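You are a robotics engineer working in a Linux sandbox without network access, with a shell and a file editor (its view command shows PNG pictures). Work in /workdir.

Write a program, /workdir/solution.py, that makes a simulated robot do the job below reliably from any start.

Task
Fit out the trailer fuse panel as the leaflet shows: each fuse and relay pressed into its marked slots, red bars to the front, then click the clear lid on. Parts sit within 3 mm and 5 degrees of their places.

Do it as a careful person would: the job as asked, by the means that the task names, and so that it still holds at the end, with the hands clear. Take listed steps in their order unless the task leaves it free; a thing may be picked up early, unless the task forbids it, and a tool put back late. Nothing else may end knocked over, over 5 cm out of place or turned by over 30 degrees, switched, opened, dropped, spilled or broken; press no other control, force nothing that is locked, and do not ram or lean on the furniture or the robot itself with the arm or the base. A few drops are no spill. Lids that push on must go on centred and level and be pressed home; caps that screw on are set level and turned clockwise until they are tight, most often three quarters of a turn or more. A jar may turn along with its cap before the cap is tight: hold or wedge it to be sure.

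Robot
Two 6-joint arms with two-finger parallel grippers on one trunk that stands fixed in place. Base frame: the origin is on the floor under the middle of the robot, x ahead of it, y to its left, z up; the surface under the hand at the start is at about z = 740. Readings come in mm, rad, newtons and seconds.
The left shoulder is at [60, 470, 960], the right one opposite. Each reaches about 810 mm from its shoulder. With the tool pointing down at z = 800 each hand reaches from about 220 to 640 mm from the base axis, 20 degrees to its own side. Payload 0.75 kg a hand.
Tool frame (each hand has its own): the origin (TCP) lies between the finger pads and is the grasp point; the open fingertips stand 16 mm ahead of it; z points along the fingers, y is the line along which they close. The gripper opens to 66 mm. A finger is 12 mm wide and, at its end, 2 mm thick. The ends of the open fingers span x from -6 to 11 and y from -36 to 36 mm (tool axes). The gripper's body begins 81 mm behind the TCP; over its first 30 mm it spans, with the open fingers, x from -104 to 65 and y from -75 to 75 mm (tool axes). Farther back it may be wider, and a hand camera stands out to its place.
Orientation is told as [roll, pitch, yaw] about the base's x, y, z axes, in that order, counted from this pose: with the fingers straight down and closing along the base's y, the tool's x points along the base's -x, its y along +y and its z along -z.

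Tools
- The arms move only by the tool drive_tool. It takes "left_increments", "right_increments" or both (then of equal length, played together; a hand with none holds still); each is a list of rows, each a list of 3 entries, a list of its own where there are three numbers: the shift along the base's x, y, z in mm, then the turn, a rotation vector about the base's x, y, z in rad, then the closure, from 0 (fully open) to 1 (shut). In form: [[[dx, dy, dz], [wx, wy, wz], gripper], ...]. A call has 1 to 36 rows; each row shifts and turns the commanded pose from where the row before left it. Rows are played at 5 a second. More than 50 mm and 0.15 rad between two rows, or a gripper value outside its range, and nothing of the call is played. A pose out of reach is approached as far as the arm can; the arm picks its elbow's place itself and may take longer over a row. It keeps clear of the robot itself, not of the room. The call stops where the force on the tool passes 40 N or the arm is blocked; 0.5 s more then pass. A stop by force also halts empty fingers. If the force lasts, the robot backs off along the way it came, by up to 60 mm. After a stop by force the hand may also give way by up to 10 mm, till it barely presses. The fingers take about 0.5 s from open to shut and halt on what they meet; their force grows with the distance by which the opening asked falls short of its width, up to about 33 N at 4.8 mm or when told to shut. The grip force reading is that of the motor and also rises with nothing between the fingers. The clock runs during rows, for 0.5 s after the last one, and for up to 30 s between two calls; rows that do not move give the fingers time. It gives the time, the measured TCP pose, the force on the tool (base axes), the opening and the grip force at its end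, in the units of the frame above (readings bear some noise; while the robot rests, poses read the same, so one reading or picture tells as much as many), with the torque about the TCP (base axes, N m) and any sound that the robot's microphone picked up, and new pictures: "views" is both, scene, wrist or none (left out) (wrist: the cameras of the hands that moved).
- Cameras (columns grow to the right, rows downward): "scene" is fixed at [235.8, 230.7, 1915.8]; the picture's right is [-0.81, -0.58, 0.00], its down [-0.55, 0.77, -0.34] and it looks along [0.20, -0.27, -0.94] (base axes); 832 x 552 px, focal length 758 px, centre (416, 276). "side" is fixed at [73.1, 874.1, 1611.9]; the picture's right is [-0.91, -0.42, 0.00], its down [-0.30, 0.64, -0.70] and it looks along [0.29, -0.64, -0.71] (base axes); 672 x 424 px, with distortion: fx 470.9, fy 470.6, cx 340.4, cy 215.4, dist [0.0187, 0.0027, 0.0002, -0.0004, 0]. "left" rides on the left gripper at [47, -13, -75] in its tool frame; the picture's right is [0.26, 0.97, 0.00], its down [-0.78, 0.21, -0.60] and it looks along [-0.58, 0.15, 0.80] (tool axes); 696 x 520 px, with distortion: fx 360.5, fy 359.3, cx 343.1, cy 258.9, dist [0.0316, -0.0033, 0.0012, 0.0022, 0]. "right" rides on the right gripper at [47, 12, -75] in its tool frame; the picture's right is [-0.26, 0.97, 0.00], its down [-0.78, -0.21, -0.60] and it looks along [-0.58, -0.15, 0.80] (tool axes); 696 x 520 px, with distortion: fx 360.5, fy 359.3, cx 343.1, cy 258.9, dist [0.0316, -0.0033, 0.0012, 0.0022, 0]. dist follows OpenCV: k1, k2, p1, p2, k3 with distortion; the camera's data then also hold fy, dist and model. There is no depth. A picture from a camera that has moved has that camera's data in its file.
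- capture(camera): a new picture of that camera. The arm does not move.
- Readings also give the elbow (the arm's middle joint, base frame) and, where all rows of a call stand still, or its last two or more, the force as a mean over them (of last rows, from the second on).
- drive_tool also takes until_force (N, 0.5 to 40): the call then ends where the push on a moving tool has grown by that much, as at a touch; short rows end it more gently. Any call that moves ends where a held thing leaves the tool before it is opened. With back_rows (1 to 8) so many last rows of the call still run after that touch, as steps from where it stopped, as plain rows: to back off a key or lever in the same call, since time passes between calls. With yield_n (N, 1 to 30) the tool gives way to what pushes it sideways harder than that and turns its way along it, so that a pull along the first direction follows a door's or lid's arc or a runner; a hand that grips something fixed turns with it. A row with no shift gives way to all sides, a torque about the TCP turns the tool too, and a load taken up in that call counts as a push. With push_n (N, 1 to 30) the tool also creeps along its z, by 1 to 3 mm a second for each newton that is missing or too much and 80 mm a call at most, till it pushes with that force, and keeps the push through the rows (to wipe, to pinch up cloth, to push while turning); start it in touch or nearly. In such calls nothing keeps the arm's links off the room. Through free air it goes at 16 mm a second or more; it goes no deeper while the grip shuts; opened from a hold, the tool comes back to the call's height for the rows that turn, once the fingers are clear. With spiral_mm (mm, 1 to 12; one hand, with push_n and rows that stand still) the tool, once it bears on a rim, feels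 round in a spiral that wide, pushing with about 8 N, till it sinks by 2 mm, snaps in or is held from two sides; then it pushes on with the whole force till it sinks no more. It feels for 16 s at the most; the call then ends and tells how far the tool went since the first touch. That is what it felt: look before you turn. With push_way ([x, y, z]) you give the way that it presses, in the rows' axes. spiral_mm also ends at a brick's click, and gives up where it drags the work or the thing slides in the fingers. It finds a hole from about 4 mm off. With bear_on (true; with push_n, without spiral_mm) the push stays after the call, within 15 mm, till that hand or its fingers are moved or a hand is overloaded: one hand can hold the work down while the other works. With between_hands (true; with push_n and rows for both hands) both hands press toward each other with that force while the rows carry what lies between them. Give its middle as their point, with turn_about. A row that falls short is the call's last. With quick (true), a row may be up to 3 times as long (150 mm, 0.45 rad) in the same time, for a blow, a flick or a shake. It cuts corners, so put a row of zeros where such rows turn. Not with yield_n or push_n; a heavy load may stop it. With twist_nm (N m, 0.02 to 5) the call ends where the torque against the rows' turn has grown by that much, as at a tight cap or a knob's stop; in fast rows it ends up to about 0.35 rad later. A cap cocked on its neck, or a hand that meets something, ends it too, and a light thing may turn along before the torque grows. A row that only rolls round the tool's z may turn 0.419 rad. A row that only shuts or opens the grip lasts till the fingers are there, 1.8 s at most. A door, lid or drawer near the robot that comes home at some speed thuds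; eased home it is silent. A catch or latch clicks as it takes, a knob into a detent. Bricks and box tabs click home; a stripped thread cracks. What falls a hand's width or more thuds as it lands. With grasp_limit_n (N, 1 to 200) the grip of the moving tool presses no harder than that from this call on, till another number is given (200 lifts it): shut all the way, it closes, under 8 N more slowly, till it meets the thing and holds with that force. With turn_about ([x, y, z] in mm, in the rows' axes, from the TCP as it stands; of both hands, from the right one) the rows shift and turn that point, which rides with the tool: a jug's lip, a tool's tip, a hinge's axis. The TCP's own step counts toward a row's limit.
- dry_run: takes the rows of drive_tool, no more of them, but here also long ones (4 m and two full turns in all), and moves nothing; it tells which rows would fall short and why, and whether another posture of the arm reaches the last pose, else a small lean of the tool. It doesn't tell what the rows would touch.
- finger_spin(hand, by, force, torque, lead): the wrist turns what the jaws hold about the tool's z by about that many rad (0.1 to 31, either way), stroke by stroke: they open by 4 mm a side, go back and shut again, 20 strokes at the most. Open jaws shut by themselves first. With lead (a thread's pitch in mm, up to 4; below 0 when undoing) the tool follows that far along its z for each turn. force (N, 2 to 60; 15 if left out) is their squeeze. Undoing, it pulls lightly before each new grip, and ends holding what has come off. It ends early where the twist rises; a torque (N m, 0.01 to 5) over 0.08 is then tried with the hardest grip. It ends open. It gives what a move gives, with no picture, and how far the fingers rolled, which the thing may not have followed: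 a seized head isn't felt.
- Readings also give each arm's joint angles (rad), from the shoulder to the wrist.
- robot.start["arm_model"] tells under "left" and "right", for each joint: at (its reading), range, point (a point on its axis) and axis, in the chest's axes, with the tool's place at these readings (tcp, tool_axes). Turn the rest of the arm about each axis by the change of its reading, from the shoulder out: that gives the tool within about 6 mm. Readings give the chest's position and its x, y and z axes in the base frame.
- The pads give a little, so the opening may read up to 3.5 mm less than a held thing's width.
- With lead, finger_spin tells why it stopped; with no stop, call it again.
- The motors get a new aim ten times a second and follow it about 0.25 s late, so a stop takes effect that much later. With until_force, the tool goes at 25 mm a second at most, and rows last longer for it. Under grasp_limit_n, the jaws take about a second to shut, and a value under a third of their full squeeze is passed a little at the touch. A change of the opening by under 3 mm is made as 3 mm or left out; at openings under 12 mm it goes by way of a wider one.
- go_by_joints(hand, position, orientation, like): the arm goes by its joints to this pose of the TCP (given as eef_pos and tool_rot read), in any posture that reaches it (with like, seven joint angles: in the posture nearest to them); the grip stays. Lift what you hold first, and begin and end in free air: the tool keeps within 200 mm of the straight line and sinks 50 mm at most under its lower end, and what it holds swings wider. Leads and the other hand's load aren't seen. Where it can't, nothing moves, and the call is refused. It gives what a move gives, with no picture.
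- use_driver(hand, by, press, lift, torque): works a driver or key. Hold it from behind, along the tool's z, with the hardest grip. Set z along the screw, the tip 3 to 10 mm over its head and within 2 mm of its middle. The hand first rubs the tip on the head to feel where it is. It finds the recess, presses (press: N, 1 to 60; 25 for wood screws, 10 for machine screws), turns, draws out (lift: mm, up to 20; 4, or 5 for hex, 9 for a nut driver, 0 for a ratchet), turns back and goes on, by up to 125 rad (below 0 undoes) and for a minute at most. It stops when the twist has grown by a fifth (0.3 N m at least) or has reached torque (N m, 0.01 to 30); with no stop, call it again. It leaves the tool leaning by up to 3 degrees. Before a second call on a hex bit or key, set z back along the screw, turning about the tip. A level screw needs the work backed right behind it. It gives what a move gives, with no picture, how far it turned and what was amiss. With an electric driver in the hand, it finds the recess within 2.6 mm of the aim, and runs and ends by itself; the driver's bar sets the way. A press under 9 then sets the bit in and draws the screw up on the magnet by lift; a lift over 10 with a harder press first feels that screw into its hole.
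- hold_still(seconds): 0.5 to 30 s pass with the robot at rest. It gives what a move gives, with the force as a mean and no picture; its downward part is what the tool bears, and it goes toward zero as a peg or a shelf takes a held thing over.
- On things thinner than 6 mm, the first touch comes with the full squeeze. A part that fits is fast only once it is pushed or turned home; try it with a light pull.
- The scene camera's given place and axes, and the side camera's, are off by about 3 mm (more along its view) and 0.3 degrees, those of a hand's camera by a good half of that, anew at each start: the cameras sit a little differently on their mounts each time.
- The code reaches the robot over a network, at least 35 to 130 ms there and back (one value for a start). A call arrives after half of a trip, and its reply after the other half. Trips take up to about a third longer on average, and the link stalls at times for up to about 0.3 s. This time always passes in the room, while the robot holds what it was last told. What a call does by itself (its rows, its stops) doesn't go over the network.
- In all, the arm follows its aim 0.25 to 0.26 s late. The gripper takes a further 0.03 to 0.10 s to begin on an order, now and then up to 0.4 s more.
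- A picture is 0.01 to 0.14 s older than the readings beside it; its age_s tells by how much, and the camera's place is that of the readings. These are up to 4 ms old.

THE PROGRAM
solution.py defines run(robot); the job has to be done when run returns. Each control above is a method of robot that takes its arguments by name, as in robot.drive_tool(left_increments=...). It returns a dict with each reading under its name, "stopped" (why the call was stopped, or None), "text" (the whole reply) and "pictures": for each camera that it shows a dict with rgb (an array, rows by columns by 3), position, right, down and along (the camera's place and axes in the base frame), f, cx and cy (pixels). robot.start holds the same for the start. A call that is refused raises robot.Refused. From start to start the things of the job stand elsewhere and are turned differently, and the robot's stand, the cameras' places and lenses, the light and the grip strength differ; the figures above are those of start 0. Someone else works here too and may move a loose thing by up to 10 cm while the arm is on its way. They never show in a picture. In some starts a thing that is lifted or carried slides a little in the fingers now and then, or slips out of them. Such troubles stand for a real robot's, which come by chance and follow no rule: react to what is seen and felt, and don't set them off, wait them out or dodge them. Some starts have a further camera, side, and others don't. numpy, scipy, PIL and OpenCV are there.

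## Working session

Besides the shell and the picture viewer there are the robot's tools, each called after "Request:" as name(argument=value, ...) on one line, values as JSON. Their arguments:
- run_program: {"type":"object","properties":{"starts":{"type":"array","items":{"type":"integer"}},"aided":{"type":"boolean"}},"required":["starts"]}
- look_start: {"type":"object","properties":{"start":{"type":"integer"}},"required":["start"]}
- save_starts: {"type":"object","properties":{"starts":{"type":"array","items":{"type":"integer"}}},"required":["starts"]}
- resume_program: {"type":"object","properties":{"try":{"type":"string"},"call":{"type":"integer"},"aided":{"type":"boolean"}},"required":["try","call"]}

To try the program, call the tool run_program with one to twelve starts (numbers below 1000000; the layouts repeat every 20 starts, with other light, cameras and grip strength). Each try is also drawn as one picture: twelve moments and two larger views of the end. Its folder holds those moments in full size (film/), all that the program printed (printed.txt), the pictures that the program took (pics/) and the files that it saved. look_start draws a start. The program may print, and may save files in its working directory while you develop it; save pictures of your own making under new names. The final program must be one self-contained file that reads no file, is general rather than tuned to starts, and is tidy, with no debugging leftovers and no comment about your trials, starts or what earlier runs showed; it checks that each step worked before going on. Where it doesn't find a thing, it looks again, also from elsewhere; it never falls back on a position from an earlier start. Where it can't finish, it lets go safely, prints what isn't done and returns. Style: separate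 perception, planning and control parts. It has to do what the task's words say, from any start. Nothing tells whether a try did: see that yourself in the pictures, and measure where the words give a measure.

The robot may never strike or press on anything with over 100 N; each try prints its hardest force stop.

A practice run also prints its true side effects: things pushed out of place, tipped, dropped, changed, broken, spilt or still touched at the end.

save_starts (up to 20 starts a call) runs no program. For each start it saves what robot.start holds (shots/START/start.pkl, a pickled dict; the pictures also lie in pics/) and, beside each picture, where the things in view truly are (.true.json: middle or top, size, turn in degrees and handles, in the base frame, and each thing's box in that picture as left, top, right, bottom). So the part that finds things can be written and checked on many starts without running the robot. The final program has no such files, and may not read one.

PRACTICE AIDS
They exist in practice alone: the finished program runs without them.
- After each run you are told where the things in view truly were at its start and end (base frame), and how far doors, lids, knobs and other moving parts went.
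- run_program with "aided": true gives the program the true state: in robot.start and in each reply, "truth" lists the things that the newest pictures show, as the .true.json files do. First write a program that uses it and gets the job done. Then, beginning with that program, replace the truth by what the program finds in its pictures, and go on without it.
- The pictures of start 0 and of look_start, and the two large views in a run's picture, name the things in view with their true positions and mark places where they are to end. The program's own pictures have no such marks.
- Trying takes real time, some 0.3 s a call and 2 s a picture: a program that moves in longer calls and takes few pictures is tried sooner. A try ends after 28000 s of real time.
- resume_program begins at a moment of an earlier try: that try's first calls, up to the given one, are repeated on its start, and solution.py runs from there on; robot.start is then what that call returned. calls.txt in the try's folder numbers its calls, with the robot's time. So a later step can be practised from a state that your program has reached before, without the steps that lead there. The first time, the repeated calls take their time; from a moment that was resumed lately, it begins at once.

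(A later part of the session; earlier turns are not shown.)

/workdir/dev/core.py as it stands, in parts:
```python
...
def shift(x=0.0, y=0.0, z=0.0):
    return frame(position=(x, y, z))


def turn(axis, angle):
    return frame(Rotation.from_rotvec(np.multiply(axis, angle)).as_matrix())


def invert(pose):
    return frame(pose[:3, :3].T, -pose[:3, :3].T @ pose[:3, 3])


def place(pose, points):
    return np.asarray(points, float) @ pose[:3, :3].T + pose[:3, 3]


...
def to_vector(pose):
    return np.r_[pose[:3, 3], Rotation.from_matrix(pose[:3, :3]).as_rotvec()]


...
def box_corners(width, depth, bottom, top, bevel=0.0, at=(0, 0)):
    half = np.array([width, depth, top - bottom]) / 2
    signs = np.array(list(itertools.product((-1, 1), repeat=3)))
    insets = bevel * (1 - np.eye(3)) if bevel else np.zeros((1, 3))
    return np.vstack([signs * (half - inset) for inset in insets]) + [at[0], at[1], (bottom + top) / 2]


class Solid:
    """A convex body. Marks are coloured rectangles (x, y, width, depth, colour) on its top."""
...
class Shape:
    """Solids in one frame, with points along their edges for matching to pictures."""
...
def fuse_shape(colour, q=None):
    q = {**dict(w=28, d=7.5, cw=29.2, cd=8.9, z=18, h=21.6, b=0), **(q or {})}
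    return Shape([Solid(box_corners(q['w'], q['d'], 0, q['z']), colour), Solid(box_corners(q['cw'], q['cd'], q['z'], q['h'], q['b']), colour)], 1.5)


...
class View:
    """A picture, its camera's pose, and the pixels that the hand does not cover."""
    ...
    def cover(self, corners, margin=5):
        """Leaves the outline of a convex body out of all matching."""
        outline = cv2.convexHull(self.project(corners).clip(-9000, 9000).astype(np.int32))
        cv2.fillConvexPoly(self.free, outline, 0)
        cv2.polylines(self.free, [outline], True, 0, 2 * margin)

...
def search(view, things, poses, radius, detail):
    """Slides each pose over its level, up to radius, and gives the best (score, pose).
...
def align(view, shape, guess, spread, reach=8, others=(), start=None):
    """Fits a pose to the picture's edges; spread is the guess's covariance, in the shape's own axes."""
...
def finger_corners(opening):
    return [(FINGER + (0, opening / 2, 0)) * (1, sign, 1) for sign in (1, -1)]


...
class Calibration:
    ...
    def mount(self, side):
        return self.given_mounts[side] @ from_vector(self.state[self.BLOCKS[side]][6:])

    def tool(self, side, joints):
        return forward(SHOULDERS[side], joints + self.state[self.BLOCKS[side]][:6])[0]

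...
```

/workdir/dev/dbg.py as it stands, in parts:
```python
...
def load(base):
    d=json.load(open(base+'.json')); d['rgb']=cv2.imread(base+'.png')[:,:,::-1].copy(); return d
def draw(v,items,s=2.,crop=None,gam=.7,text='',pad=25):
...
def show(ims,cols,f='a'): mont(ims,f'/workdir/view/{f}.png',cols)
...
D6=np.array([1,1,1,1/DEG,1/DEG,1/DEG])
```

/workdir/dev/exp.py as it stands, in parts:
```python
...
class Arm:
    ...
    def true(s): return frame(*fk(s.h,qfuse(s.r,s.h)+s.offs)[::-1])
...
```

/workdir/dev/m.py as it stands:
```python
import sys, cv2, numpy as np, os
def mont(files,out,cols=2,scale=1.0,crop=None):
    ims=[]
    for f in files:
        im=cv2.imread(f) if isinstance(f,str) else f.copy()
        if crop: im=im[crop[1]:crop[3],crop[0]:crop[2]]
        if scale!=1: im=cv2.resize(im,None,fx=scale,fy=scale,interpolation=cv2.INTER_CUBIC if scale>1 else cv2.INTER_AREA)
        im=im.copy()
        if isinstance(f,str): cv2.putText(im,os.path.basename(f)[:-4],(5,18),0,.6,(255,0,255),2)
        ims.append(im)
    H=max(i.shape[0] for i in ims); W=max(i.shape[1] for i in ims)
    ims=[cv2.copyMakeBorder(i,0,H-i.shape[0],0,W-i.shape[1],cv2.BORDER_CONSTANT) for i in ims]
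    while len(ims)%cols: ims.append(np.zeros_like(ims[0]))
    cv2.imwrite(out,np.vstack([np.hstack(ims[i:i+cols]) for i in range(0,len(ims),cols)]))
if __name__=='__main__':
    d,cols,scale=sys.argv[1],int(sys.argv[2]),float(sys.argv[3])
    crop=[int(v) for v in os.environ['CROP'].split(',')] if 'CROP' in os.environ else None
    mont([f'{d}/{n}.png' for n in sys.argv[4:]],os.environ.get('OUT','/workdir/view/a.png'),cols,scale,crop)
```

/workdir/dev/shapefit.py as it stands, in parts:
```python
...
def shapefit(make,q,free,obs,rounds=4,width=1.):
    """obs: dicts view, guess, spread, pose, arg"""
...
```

```bash
cd /workdir; ls runs/020_start3 runs/020_start3/film | head -50; cat runs/013_start3/solution.py; head -c 1500 runs/020_start3/printed.txt
```

```text
runs/020_start3:
calls.txt
film
film.png
log.pkl
pics
printed.txt
solution.py
views.pkl

runs/020_start3/film:
00_0s.png
01_18s.png
02_36s.png
03_55s.png
04_73s.png
05_91s.png
06_115s.png
07_137s.png
08_163s.png
09_192s.png
10_228s.png
11_259s.png
import sys
sys.path.insert(0,'/workdir/dev')
from x import *
def run(robot):
    try: main(Rec(robot))
    finally: dump()
def main(robot):
    C,A=setup(robot,(450,-30)); a=A['right']; survey(a,C)
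    sh=relay_shape(RELAYS['STOP'][1]); P=shift(503,-225,760)@turn(Z,-103*DEG); G=grasp_frame(90*DEG,20*DEG,16)
    a.closure=1-46/66; a.swing(raised(P@G,70))
    for h,sp in ((45,4),(25,1.5)):
        a.go(raised(P@G,h)); v=a.look(); P[2,3]=C.panel[2,3]-10
        sc,st=search(v,[(sh,np.eye(4))],[P],3*sp,1.5)
        m=align(v,sh,P,[sp,sp,.5,.006,.006,.05],8,start=st); print('part',sc,m.share,m.count,to_vector(invert(P)@m.pose)*D6); snap(v,[(sh,m.pose)],f'part{h}')
        P=shift(*m.pose[:3,3])@turn(Z,yaw_of(m.pose))
    approach(a,P@G,(-2,2,12),verbose=True)
    v=a.look(); m=align(v,sh,P,[1,1,.5,.006,.006,.02],6); print('part',m.share,m.count,to_vector(invert(P)@m.pose)*D6); snap(v,[(sh,m.pose)],'part0'); P=m.pose
    a.grip(0); H=invert(a.pose)@P; print('closed',a.opening,to_vector(G@H)*D6,a.force)
    def inhand(H,sd,name):
        v=a.look(); m=align(v,sh,a.pose@H,in_tool(H,sd),8); H2=invert(a.pose)@m.pose; print('inhand',m.share,m.count,to_vector(invert(H)@H2)*D6); 
        return v,H2
    v,H=inhand(H,[1,1.5,1,.02,.02,.02],'h0'); snap(v,[(sh,a.pose@H)],'h0')
    a.nudge([0,0,60],10); v,H=inhand(H,[1,.3,1,.005,.03,.005],'h1'); snap(v,[(sh,a.pose@H)],'h1')
    slot=lambda:C.panel@shift(0,RELAY_ROW,0)
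    a.swing(raised(slot()@invert(H),50))
    def look(name):
        nonlocal H
        v,H=inhand(H,[.5,.2,.5,.004,.01,.004],name); p0=C.panel; cam=v.pose; m=C.observe(a.side,a.joints,v,[(sh,a.pose@H)]); print('panel',m and (m.share,m.count,to_vector(invert(p0)@m.pose)*D6))
        part=v.pose@invert(C.mount(a.side))@H; print(name,'rel',to_vector(invert(slot())@part)*D6); snap(v,[(sh,part),(PANEL,C.panel)],name,1.5,None)
    look('over')
    for k,off in enumerate(((0,0),(1,0),(0,1),(-1,0),(0,-1),(0,2),(2,0))):
        goal=slot()@shift(*off,0)@invert(H)
        approach(a,raised(goal,15),verbose=True)
        if k==0: look('near')
        goal=slot()@shift(*off,0)@invert(H)
        for i in range(9):
            e=difference(goal,a.pose); a.nudge([.5*e[0],.5*e[1],-1.5],rest=1); r=to_vector(invert(slot())@a.pose@H)*D6; print('  ',off,r,a.force)
            if r[2]<6: break
        look(f'down{k}')
        a.nudge([0,0,40],8)
[-1.73 -1.6   0.67  0.01] 
 [[-14.37  -0.23  -4.64  23.16  -1.49  26.34]
 [  1.35   0.06   2.47  -0.08   0.3    0.2 ]
 [ 13.36   1.05   0.54 -43.67   5.01  -6.22]
 [  2.03   0.26   2.46  -0.07   0.13   0.  ]] 60
```

View /workdir/start0/pics/000_scene.png

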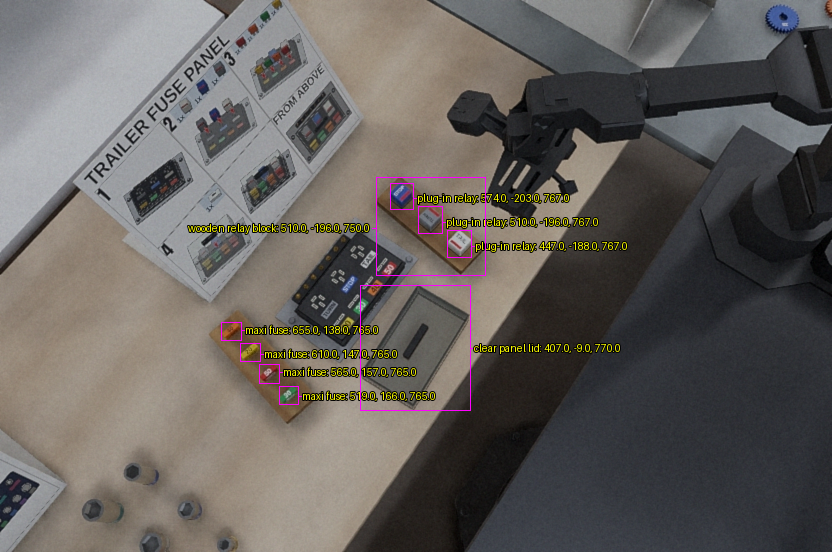

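View /workdir/runs/020_start3/film.png

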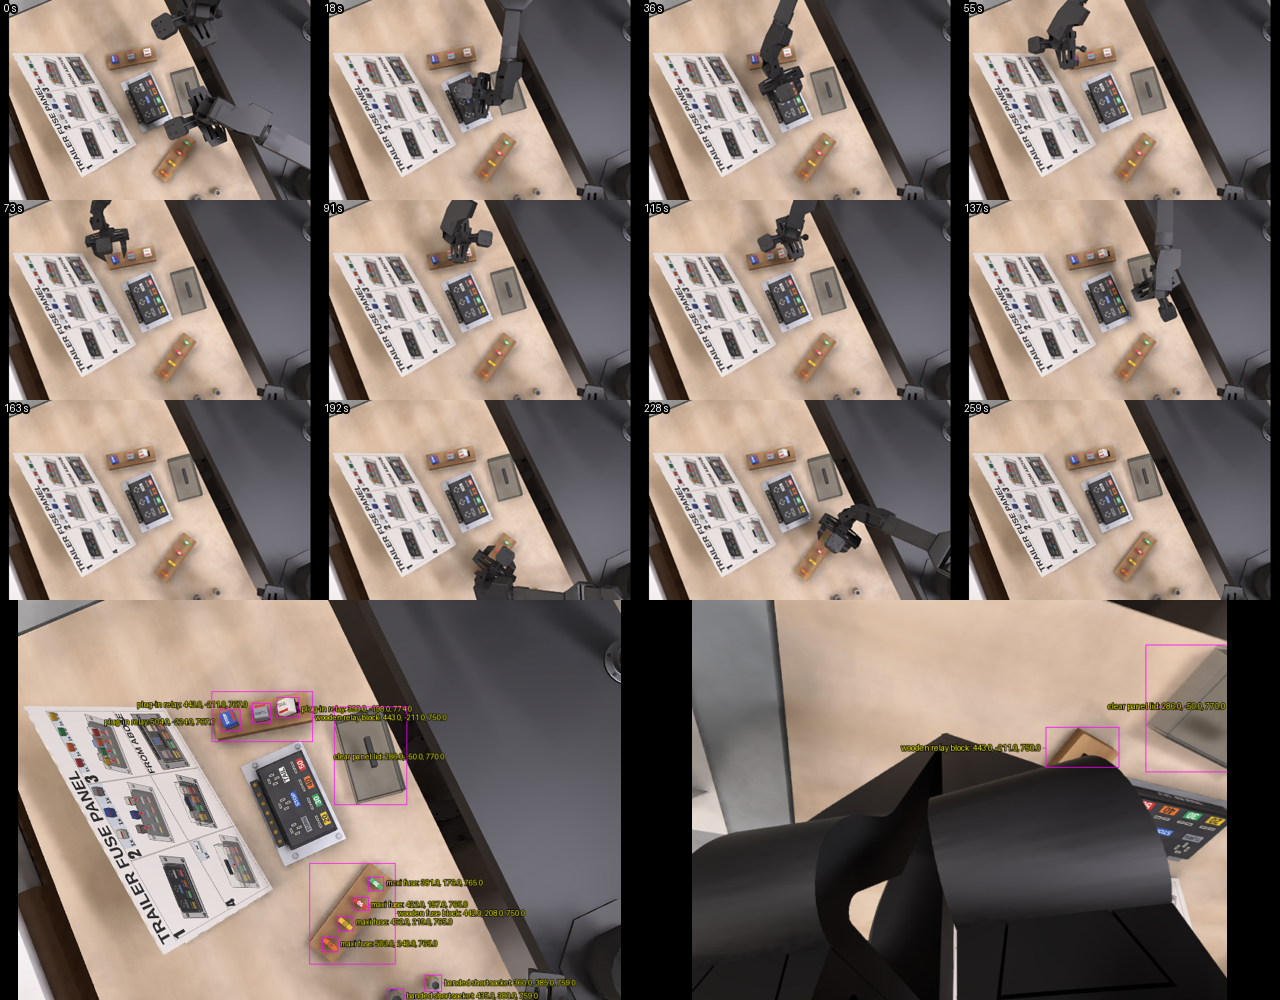

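```bash
cd /workdir; cat > dev/t25.py <<'E'
from dbg import *
C,V=pickle.load(open('/workdir/runs/020_start3/views.pkl','rb'))
from collections import Counter
print(Counter((v[0],v[1]) for v in V))
for tag in ('STOP','TAIL','lid','50','30','finger'):
    ims=[]
    for i,(t,s,q,o,p) in enumerate(V):
        if t==tag:
            im=((p['rgb'][:,:,::-1]/255.)**.7*255).astype(np.uint8); cv2.putText(im,f'{i} {t} {s} {o}',(5,20),0,.7,(255,0,255),2); ims.append(im)
    mont(ims,f'/workdir/view/{tag}.png',3,.8)
E
cd dev; python3 t25.py
```

```text
Counter({('panel', 'right'): 10, ('50', 'left'): 9, ('STOP', 'right'): 8, ('lid', 'right'): 8, ('TAIL', 'right'): 7, ('finger', 'right'): 5, ('30', 'left'): 5, ('finger', 'left'): 5, ('panel', 'left'): 3})
```

View /workdir/view/TAIL.png

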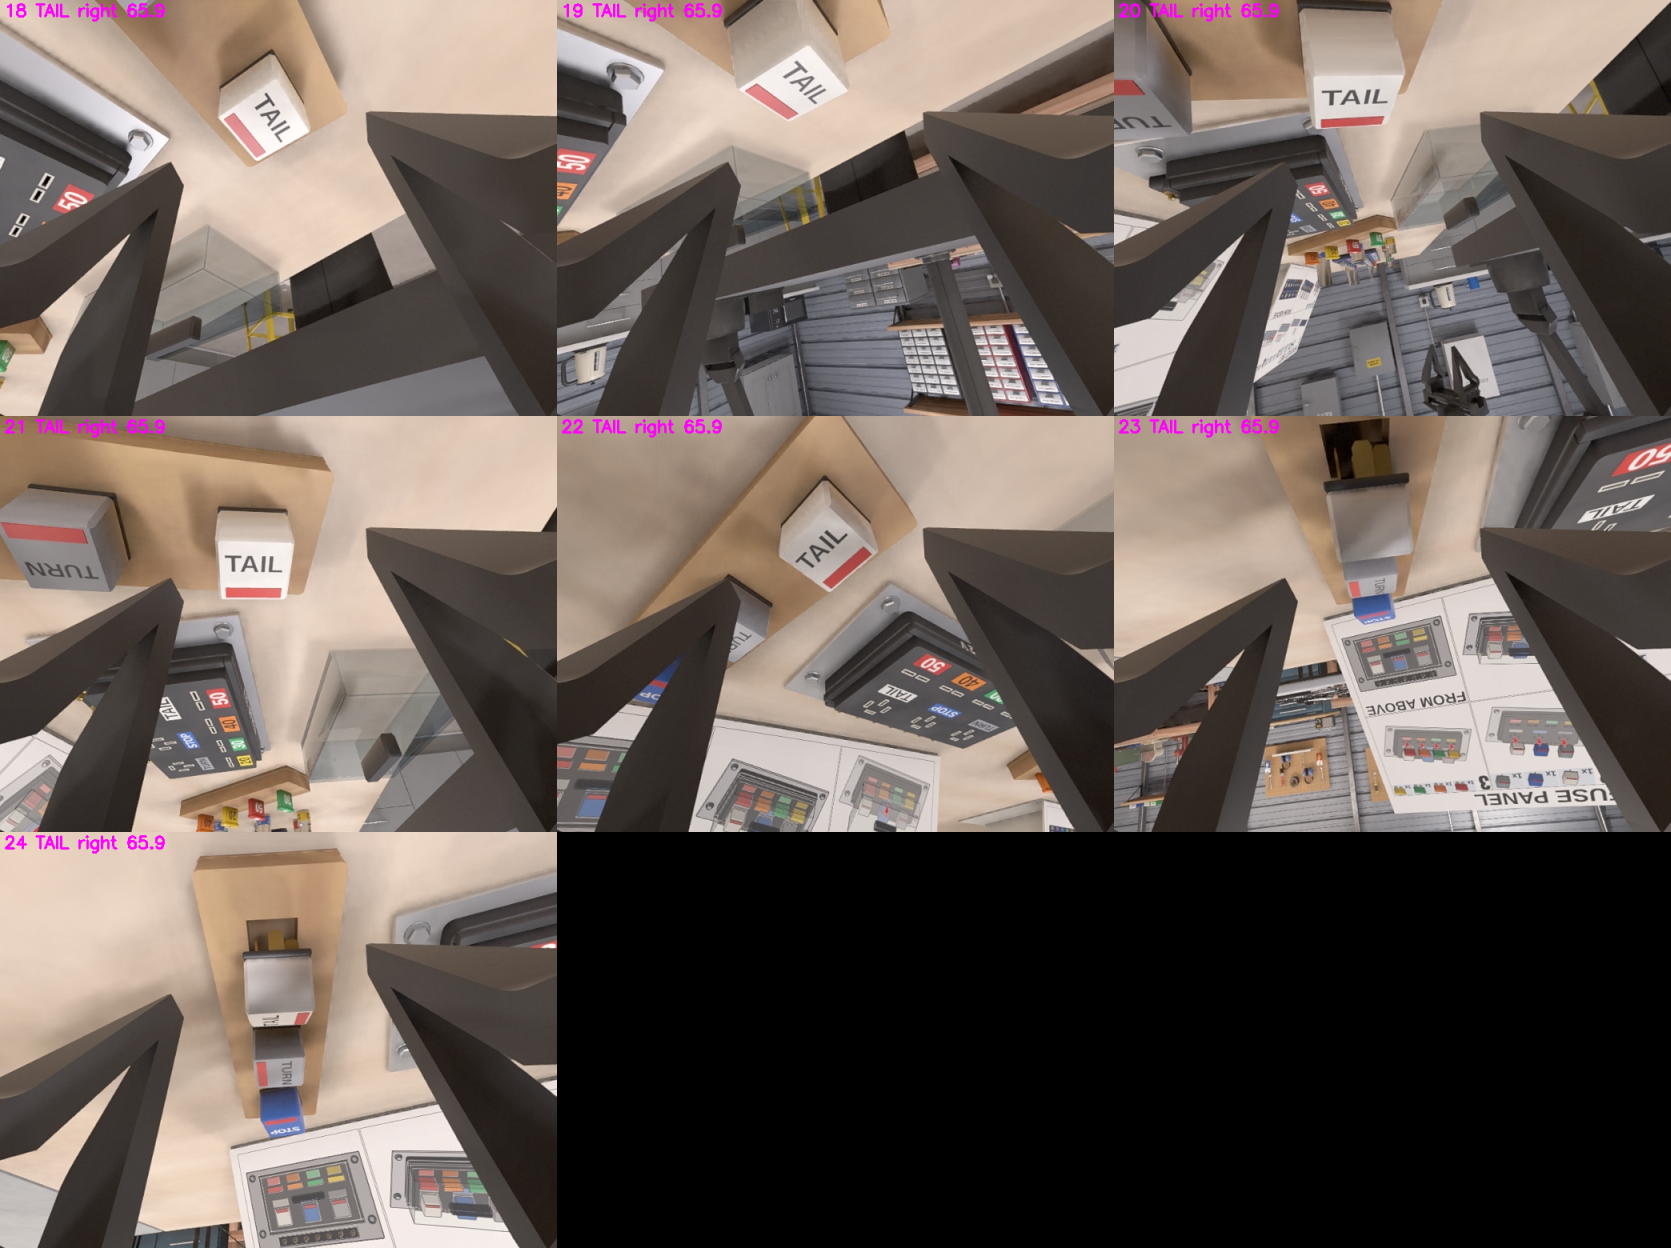

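View /workdir/view/lid.png

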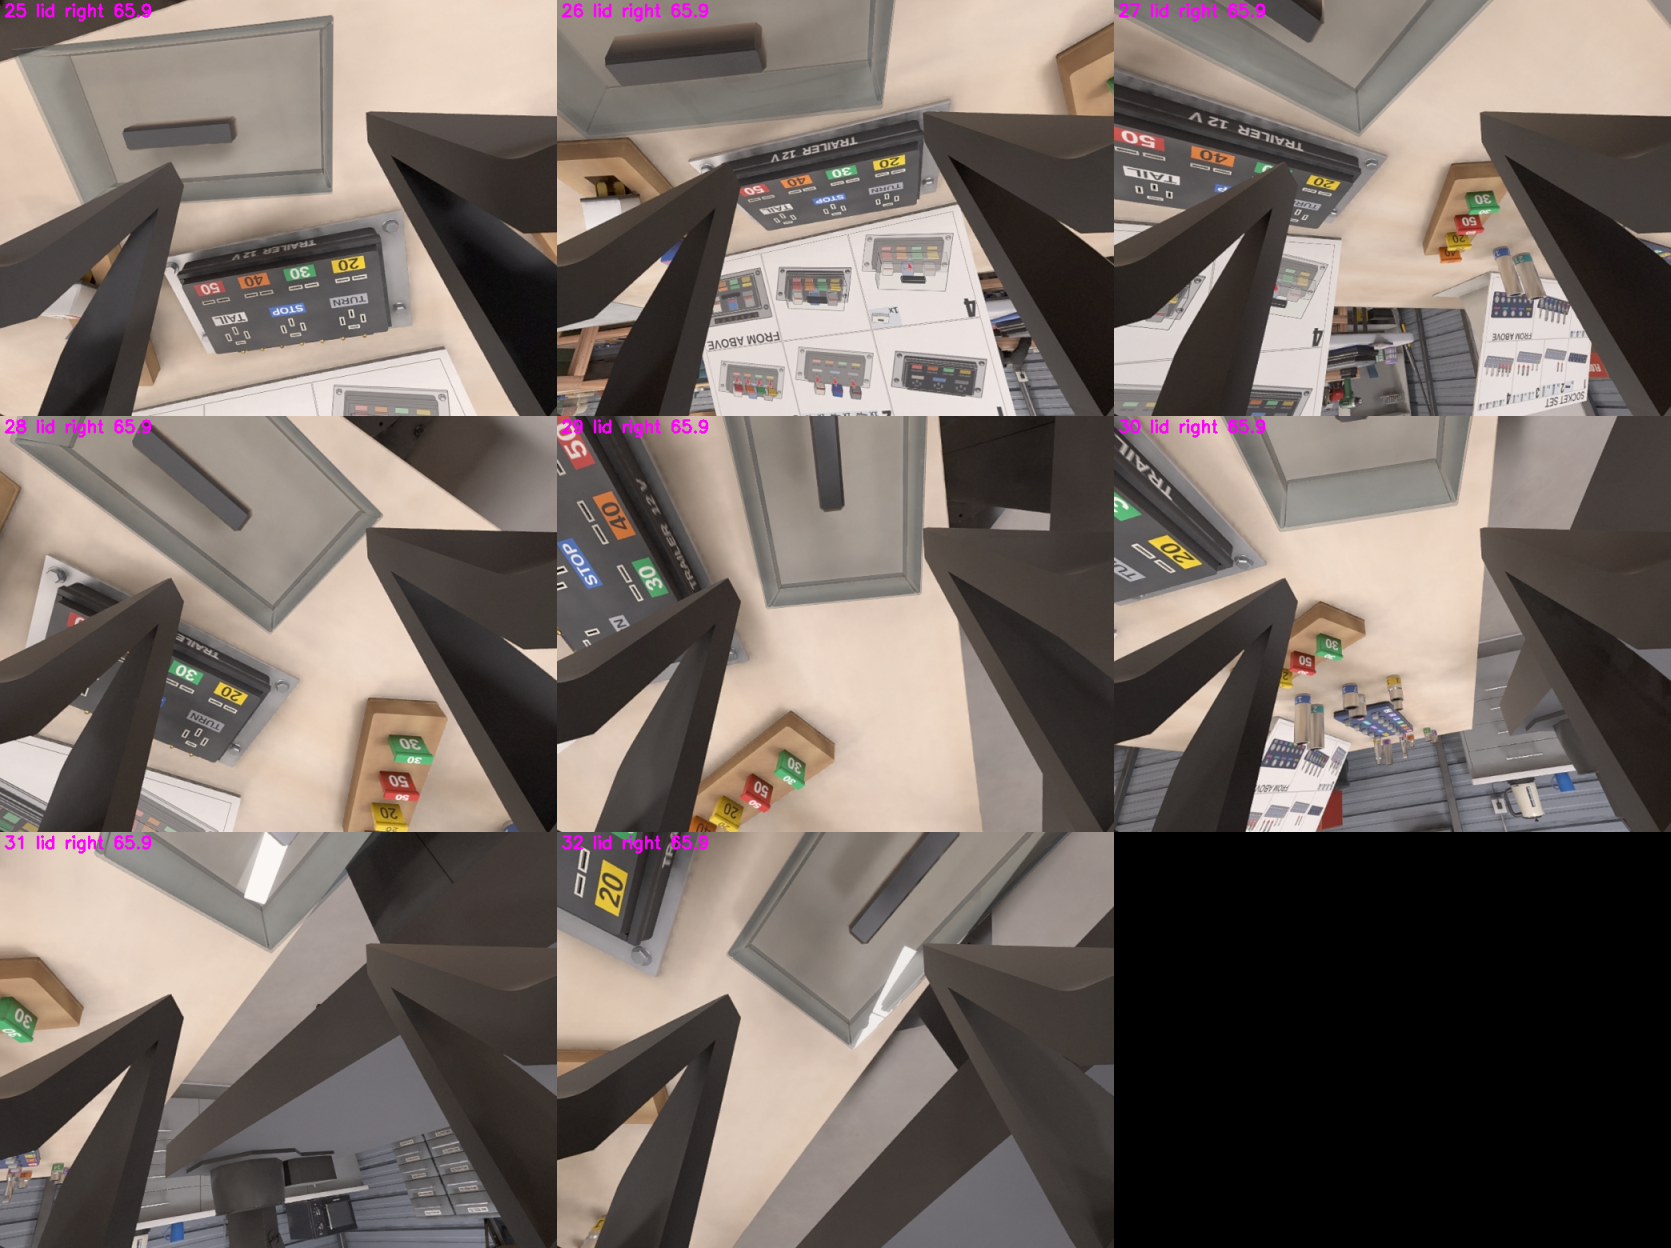

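View /workdir/view/50.png

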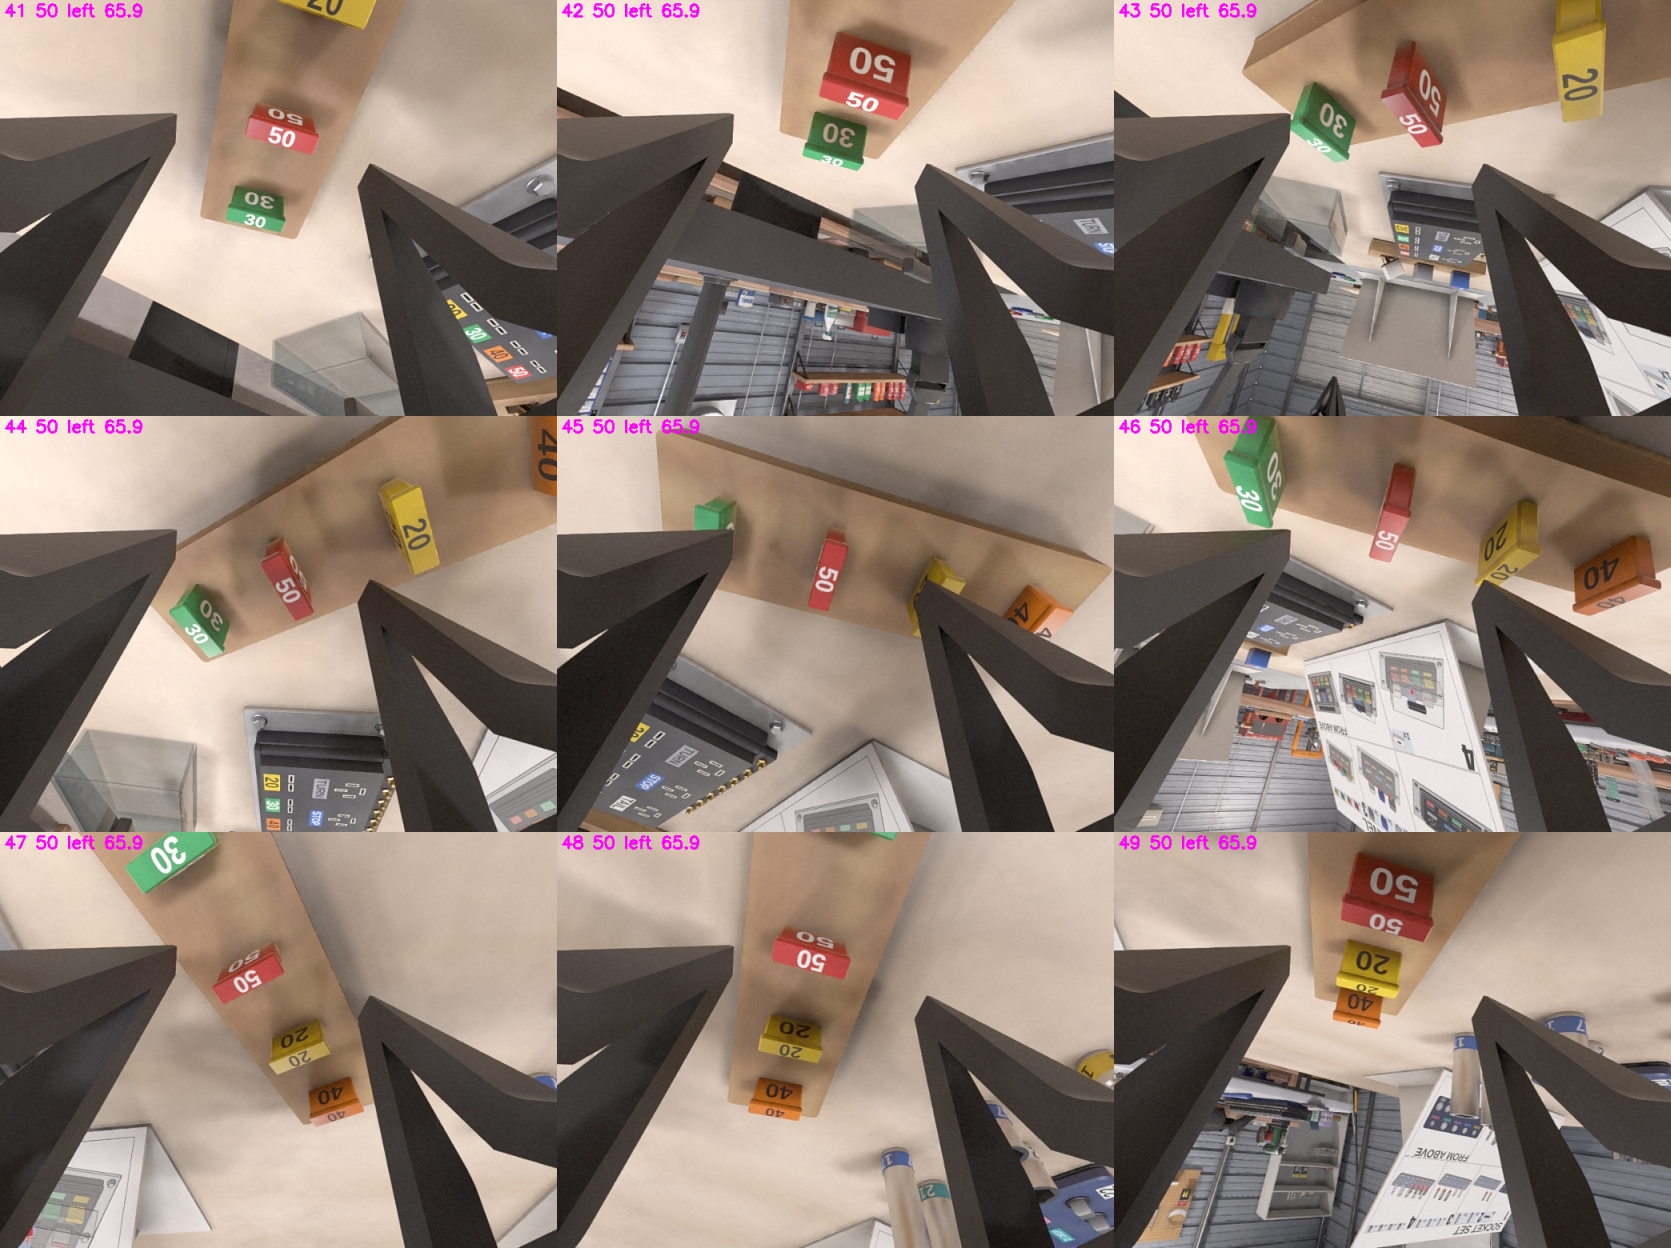

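```bash
cd /workdir; cat > dev/t26.py <<'E'
from shapefit import *
C,V=pickle.load(open('/workdir/runs/020_start3/views.pkl','rb'))
tr=json.load(open('/workdir/shots/3/pics/000_scene.true.json'))['things']
for t in tr: print(t['name'],t['centre'],t['size'],t['yaw'])
def view(i):
    t,s,q,o,p=V[i]; T=C.tool(s,q); v=View(p,T@C.mount(s))
    for c in finger_corners(o+2): v.cover(place(T,c))
    return v
if __name__=='__main__':
    ims=[]
    for i,name,c in ((42,'50',(426,200)),(49,'50',(426,200)),(43,'50',(426,200)),(46,'50',(426,200)),(44,'50',(426,200)),(45,'50',(426,200)),(50,'30',(385,178)),(51,'30',(385,178)),(52,'30',(385,178))):
        v=view(i); sh=fuse_shape(FUSES[name][1]); P=shift(*c,760)@turn(Z,-62*DEG)
        sc,st=search(v,[(sh,np.eye(4))],[P],10,2)
        m=align(v,sh,P,[4,4,.7,.03,.03,.1],8,start=st); print(i,sc,m.share,m.count,to_vector(invert(P)@m.pose)*D6); ims.append(draw(v,[(sh,m.pose)],540,'auto',text=str(i),pad=15))
    show(ims,3)
E
cd dev; python3 t26.py
```

```text
plug-in relay [440.0, -211.0, 767.0] [28.0, 28.0, 37.0] -13.0
plug-in relay [503.0, -225.0, 767.0] [28.0, 28.0, 37.0] -103.0
plug-in relay [378.0, -197.0, 767.0] [28.0, 28.0, 37.0] 167.0
maxi fuse [466.0, 222.0, 765.0] [29.0, 9.0, 34.0] -61.0
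maxi fuse [385.0, 178.0, 765.0] [29.0, 9.0, 34.0] -61.0
maxi fuse [507.0, 244.0, 765.0] [29.0, 9.0, 34.0] -61.0
maxi fuse [426.0, 200.0, 765.0] [29.0, 9.0, 34.0] -61.0
clear panel lid [297.0, 2.0, 770.0] [168.0, 96.0, 60.0] -99.0
wooden fuse block [446.0, 211.0, 750.0] [60.0, 190.0, 20.0] -61.0
banded short socket [360.0, 385.0, 759.0] [23.0, 23.0, 38.0] -61.0
wooden relay block [440.0, -211.0, 750.0] [60.0, 190.0, 20.0] -103.0
banded short socket [435.0, 380.0, 759.0] [25.0, 25.0, 38.0] -77.0
banded deep socket [520.0, 380.0, 778.0] [25.0, 25.0, 77.0] -109.0
banded short socket [370.0, 450.0, 759.0] [23.0, 23.0, 38.0] -135.0
banded short socket [445.0, 445.0, 759.0] [32.0, 32.0, 38.0] -93.0
fuse panel leaflet [682.0, -89.0, 873.0] [420.0, 193.0, 265.0] -83.0
42 0.47993043065071106 0.4144144144144144 46 [ 0.78  6.25 -0.69  0.47  0.22  1.15]
49 0.5327315926551819 0.3333333333333333 37 [  1.78 -10.06  -0.1    1.34   0.58   2.11]
43 0.4297085702419281 0.4251968503937008 54 [-8.02  8.99 -0.28 -0.09 -1.31  2.54]
46 0.6525781750679016 0.4457831325301205 37 [-7.37 -5.04 -0.32  0.22 -0.63  0.93]
44 0.489827036857605 0.5038759689922481 65 [-3.31  0.47 -0.09 -0.43 -0.64 -2.95]
45 0.45219045877456665 0.6296296296296297 51 [-2.97 -1.73 -0.07 -0.92 -0.15  0.72]
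50 0.49548497796058655 0.23423423423423423 26 [  2.58 -10.17  -0.31   1.12   0.47  -0.86]
51 0.42872685194015503 0.8461538461538461 88 [ 2.4  -3.91 -1.25 -3.35 -0.52  0.26]
52 0.5732359886169434 0.3769230769230769 49 [-3.9  -8.04 -0.05 -0.3  -0.73  2.11]
```

View /workdir/view/a.png

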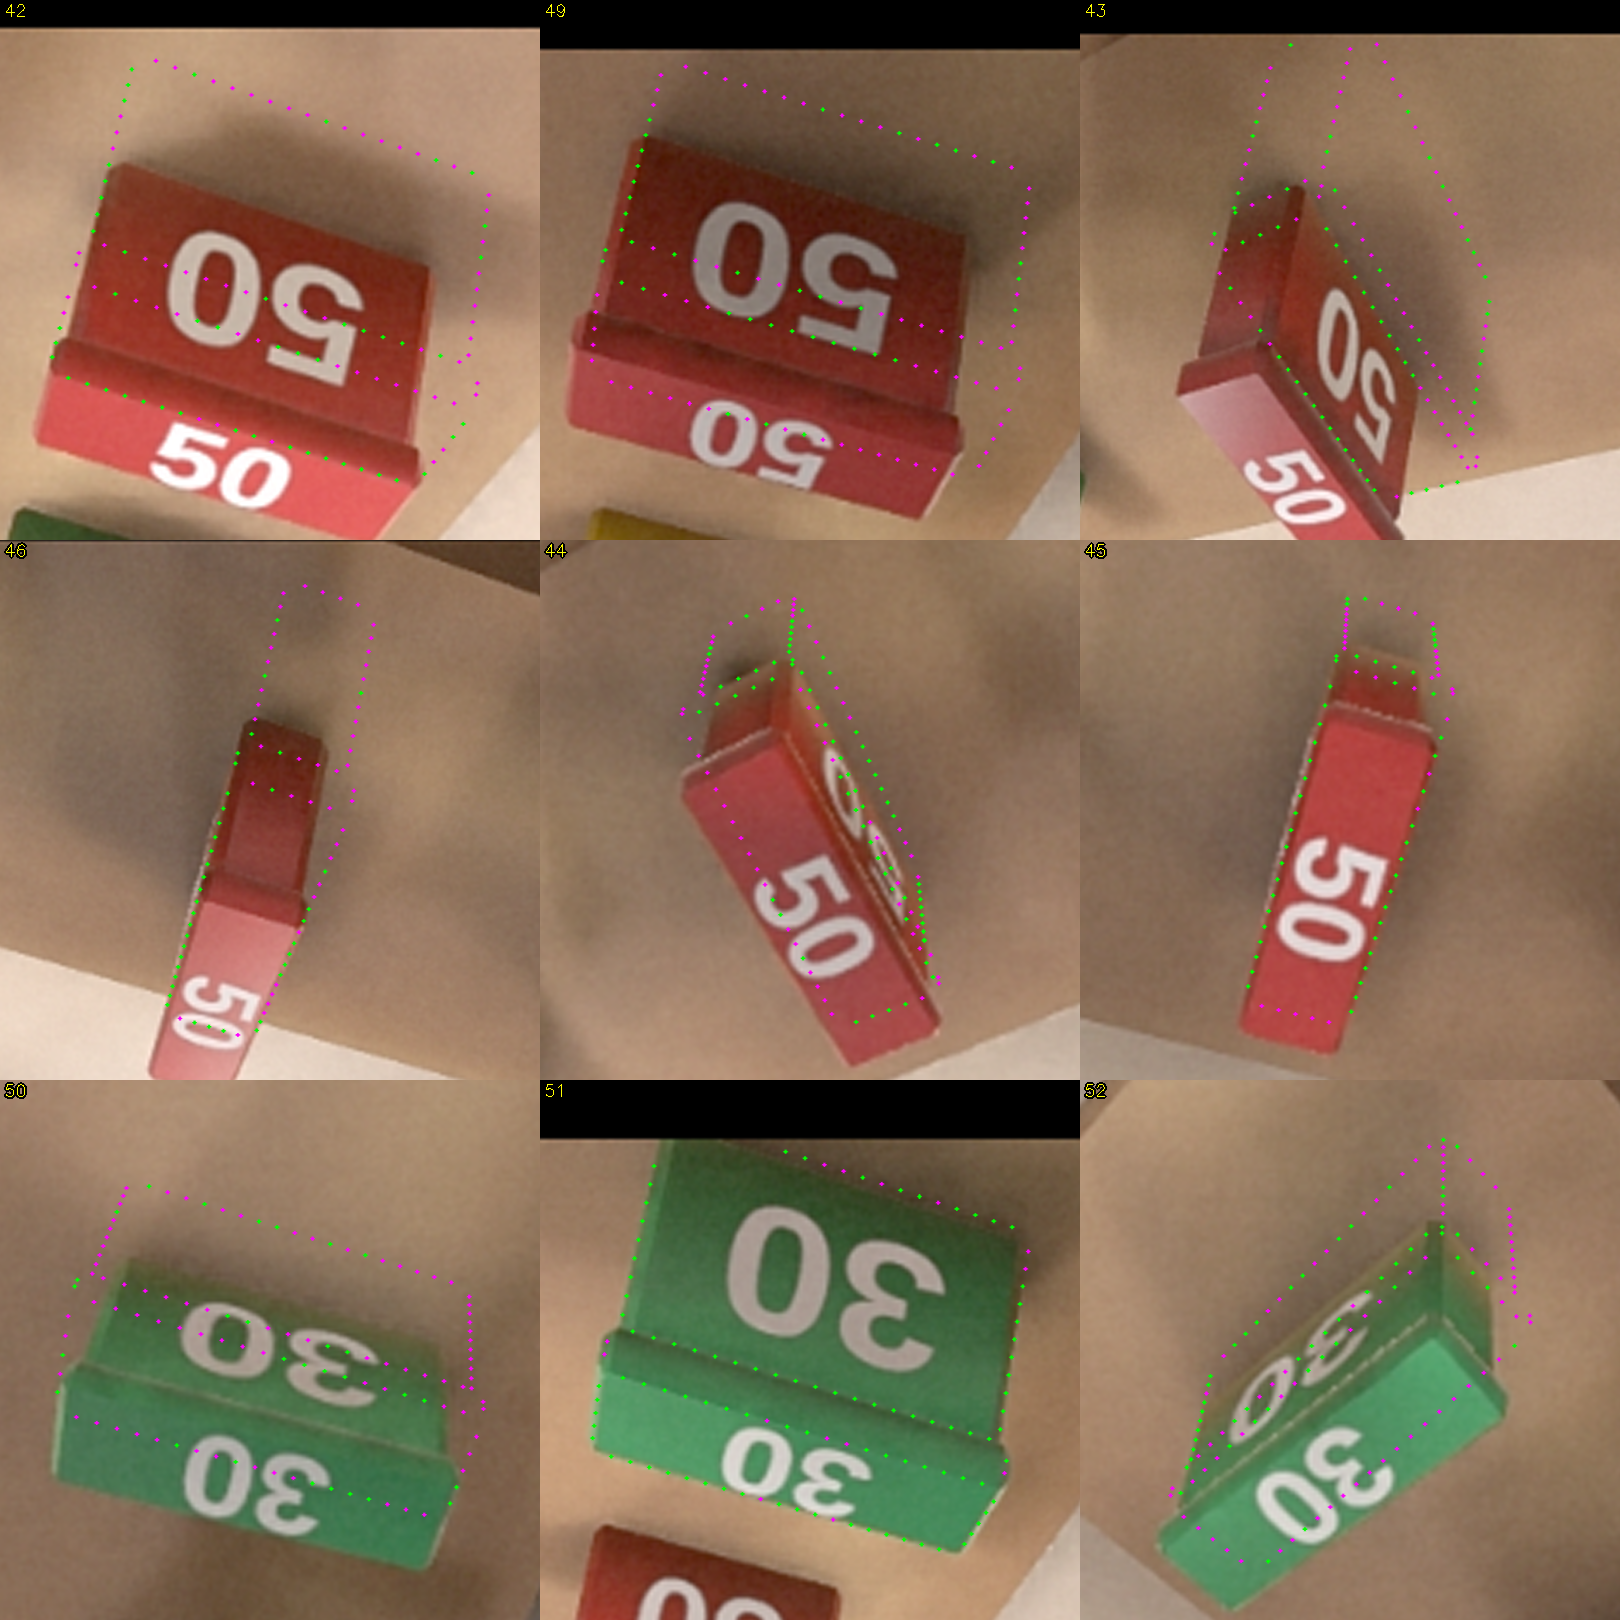

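```bash
cd /workdir; cat > dev/t27.py <<'E'
from t26 import *
def prism(w,d,bottom,top,ch=0,bev=0,at=(0,0)):
    def ring(w,d,z,ch): return [(at[0]+sx*(w/2-a),at[1]+sy*(d/2-b),z) for sx in (-1,1) for sy in (-1,1) for a,b in (((ch,0),(0,ch)) if ch else ((0,0),))]
    R=ring(w,d,bottom,ch)
    R+=ring(w,d,top-bev,ch)+ring(w-2*bev,d-2*bev,top,max(ch-.586*bev,0) if ch else 0) if bev else ring(w,d,top,ch)
    return np.array(R,float)
def mk(col,q):
    return Shape([Solid(box_corners(q['w'],q['d'],0,q['z']),col),Solid(box_corners(q['cw'],q['cd'],q['z'],q['h']),col)],1.5)
pad=Shape([Solid(box_corners(48,30,-1,0),WOOD)],9)
if __name__=='__main__':
    obs=[]; q=dict(w=28,d=7.5,cw=29.2,cd=8.9,z=18,h=21.6)
    for i in range(41,55):
        name='50' if i<50 else '30'; c=(426,200) if i<50 else (385,178)
        v=view(i); sh=mk(FUSES[name][1],q); P=shift(*c,760)@turn(Z,-61*DEG)
        sc,st=search(v,[(pad,np.eye(4)),(sh,np.eye(4))],[P],10,2)
        m=align(v,sh,P,[4,4,.7,.03,.03,.1],6,start=st); print(i,round(sc,2),round(m.share,2),m.count,to_vector(invert(P)@m.pose)*D6,np.median(np.abs(v.slopes[0])))
        obs.append(dict(view=v,guess=P,spread=np.array([4,4,.5,.03,.03,.1]),pose=m.pose,arg=FUSES[name][1],reach=4))
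    q=shapefit(mk,q,dict(w=(28,2),d=(7.5,2),cw=(29.2,.1),cd=(8.9,1),z=(18,2),h=(21.6,1)),obs)
    for o in obs: print(to_vector(invert(o['guess'])@o['pose'])*D6,o['m'].share)
    show([draw(o['view'],[(o['shape'],o['pose'])],420,'auto',pad=15) for o in obs[:12]],4)
E
cd dev; python3 t27.py | tail -33
```

```text
fuse panel leaflet [682.0, -89.0, 873.0] [420.0, 193.0, 265.0] -83.0
41 0.62 0.67 73 [ 1.27 -2.1  -0.79 -1.14 -0.67  0.04] 0.5835047
42 0.65 0.81 90 [ 1.19 -2.62 -0.92  1.04 -0.19  0.68] 0.64667976
43 0.57 0.77 103 [ 3.42 -2.19 -1.15  1.31  0.34 -0.63] 0.69108367
44 0.68 0.77 101 [ 1.14 -1.71 -0.28 -0.73  0.39 -0.86] 0.6230936
45 0.75 0.89 72 [ 1.76 -1.43 -0.07 -0.18 -1.71 -0.24] 0.608863
46 0.65 0.52 43 [-4.41 -4.74 -0.24  0.69 -0.67 -0.19] 0.73407626
47 0.69 0.6 78 [ 3.52 -4.16 -0.23  0.81  0.66 -0.4 ] 0.58101094
48 0.67 0.63 69 [ 3.7  -3.93 -0.44  1.05 -0.96 -0.58] 0.57845104
49 0.65 0.77 85 [ 3.28 -3.23 -0.79 -0.65  0.26  0.2 ] 0.6698482
50 0.85 0.59 66 [ 2.17 -4.66 -0.14 -1.72  1.09  0.01] 0.60080636
51 0.81 0.84 87 [ 2.33 -3.94 -1.25 -3.34 -0.49 -0.73] 0.720752
52 0.83 0.58 77 [ 1.61 -3.92 -0.    1.28  1.26 -2.6 ] 0.6113912
53 0.84 0.74 95 [ 0.13 -4.94  0.03 -0.42  1.24 -4.56] 0.6395626
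54 0.75 0.73 97 [-0.07 -5.57  0.41 -1.32  1.45 -4.51] 0.7040057
{'w': 27.82, 'd': 7.45, 'cw': 29.18, 'cd': 8.76, 'z': 17.54, 'h': 20.85} 0.6933901605347911
{'w': 27.71, 'd': 7.41, 'cw': 29.11, 'cd': 8.53, 'z': 17.5, 'h': 20.88} 0.7612065360141099
{'w': 27.69, 'd': 7.31, 'cw': 29.08, 'cd': 8.37, 'z': 17.57, 'h': 21.0} 0.7881318146236473
{'w': 27.66, 'd': 7.3, 'cw': 29.08, 'cd': 8.28, 'z': 17.6, 'h': 21.07} 0.790228785358461
[ 1.2  -1.73 -0.18 -1.22 -0.62  0.19] 0.7837837837837838
[ 0.96 -1.61  0.14  1.26  0.03  0.35] 0.9279279279279279
[ 2.27 -1.43  0.19  1.16  0.82 -0.66] 0.8120300751879699
[ 1.12 -1.52 -0.19  1.18  0.61 -0.9 ] 0.8076923076923077
[ 0.62 -1.62 -0.25  0.04  1.04 -0.53] 0.7901234567901234
[-1.95 -5.88 -0.06 -1.47 -0.39 -0.23] 0.5662650602409639
[ 3.51 -4.36 -0.16  0.79  0.74 -0.28] 0.7906976744186046
[ 3.52 -4.14 -0.15  1.25 -0.5  -0.43] 0.8198198198198198
[ 3.35 -4.07  0.06 -0.98  0.3   0.33] 0.9279279279279279
[ 2.26 -4.76 -0.05  0.18  1.24  0.15] 0.7387387387387387
[ 2.33 -4.16  0.12 -0.72 -0.04 -0.18] 0.8867924528301887
[ 1.64 -3.96 -0.47  1.2  -0.96 -3.63] 0.7121212121212122
[ 0.75 -4.88  0.02  0.91  1.03 -3.91] 0.7022900763358778
[ 0.79 -5.48  0.47  0.89  0.96 -4.09] 0.7969924812030075
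```

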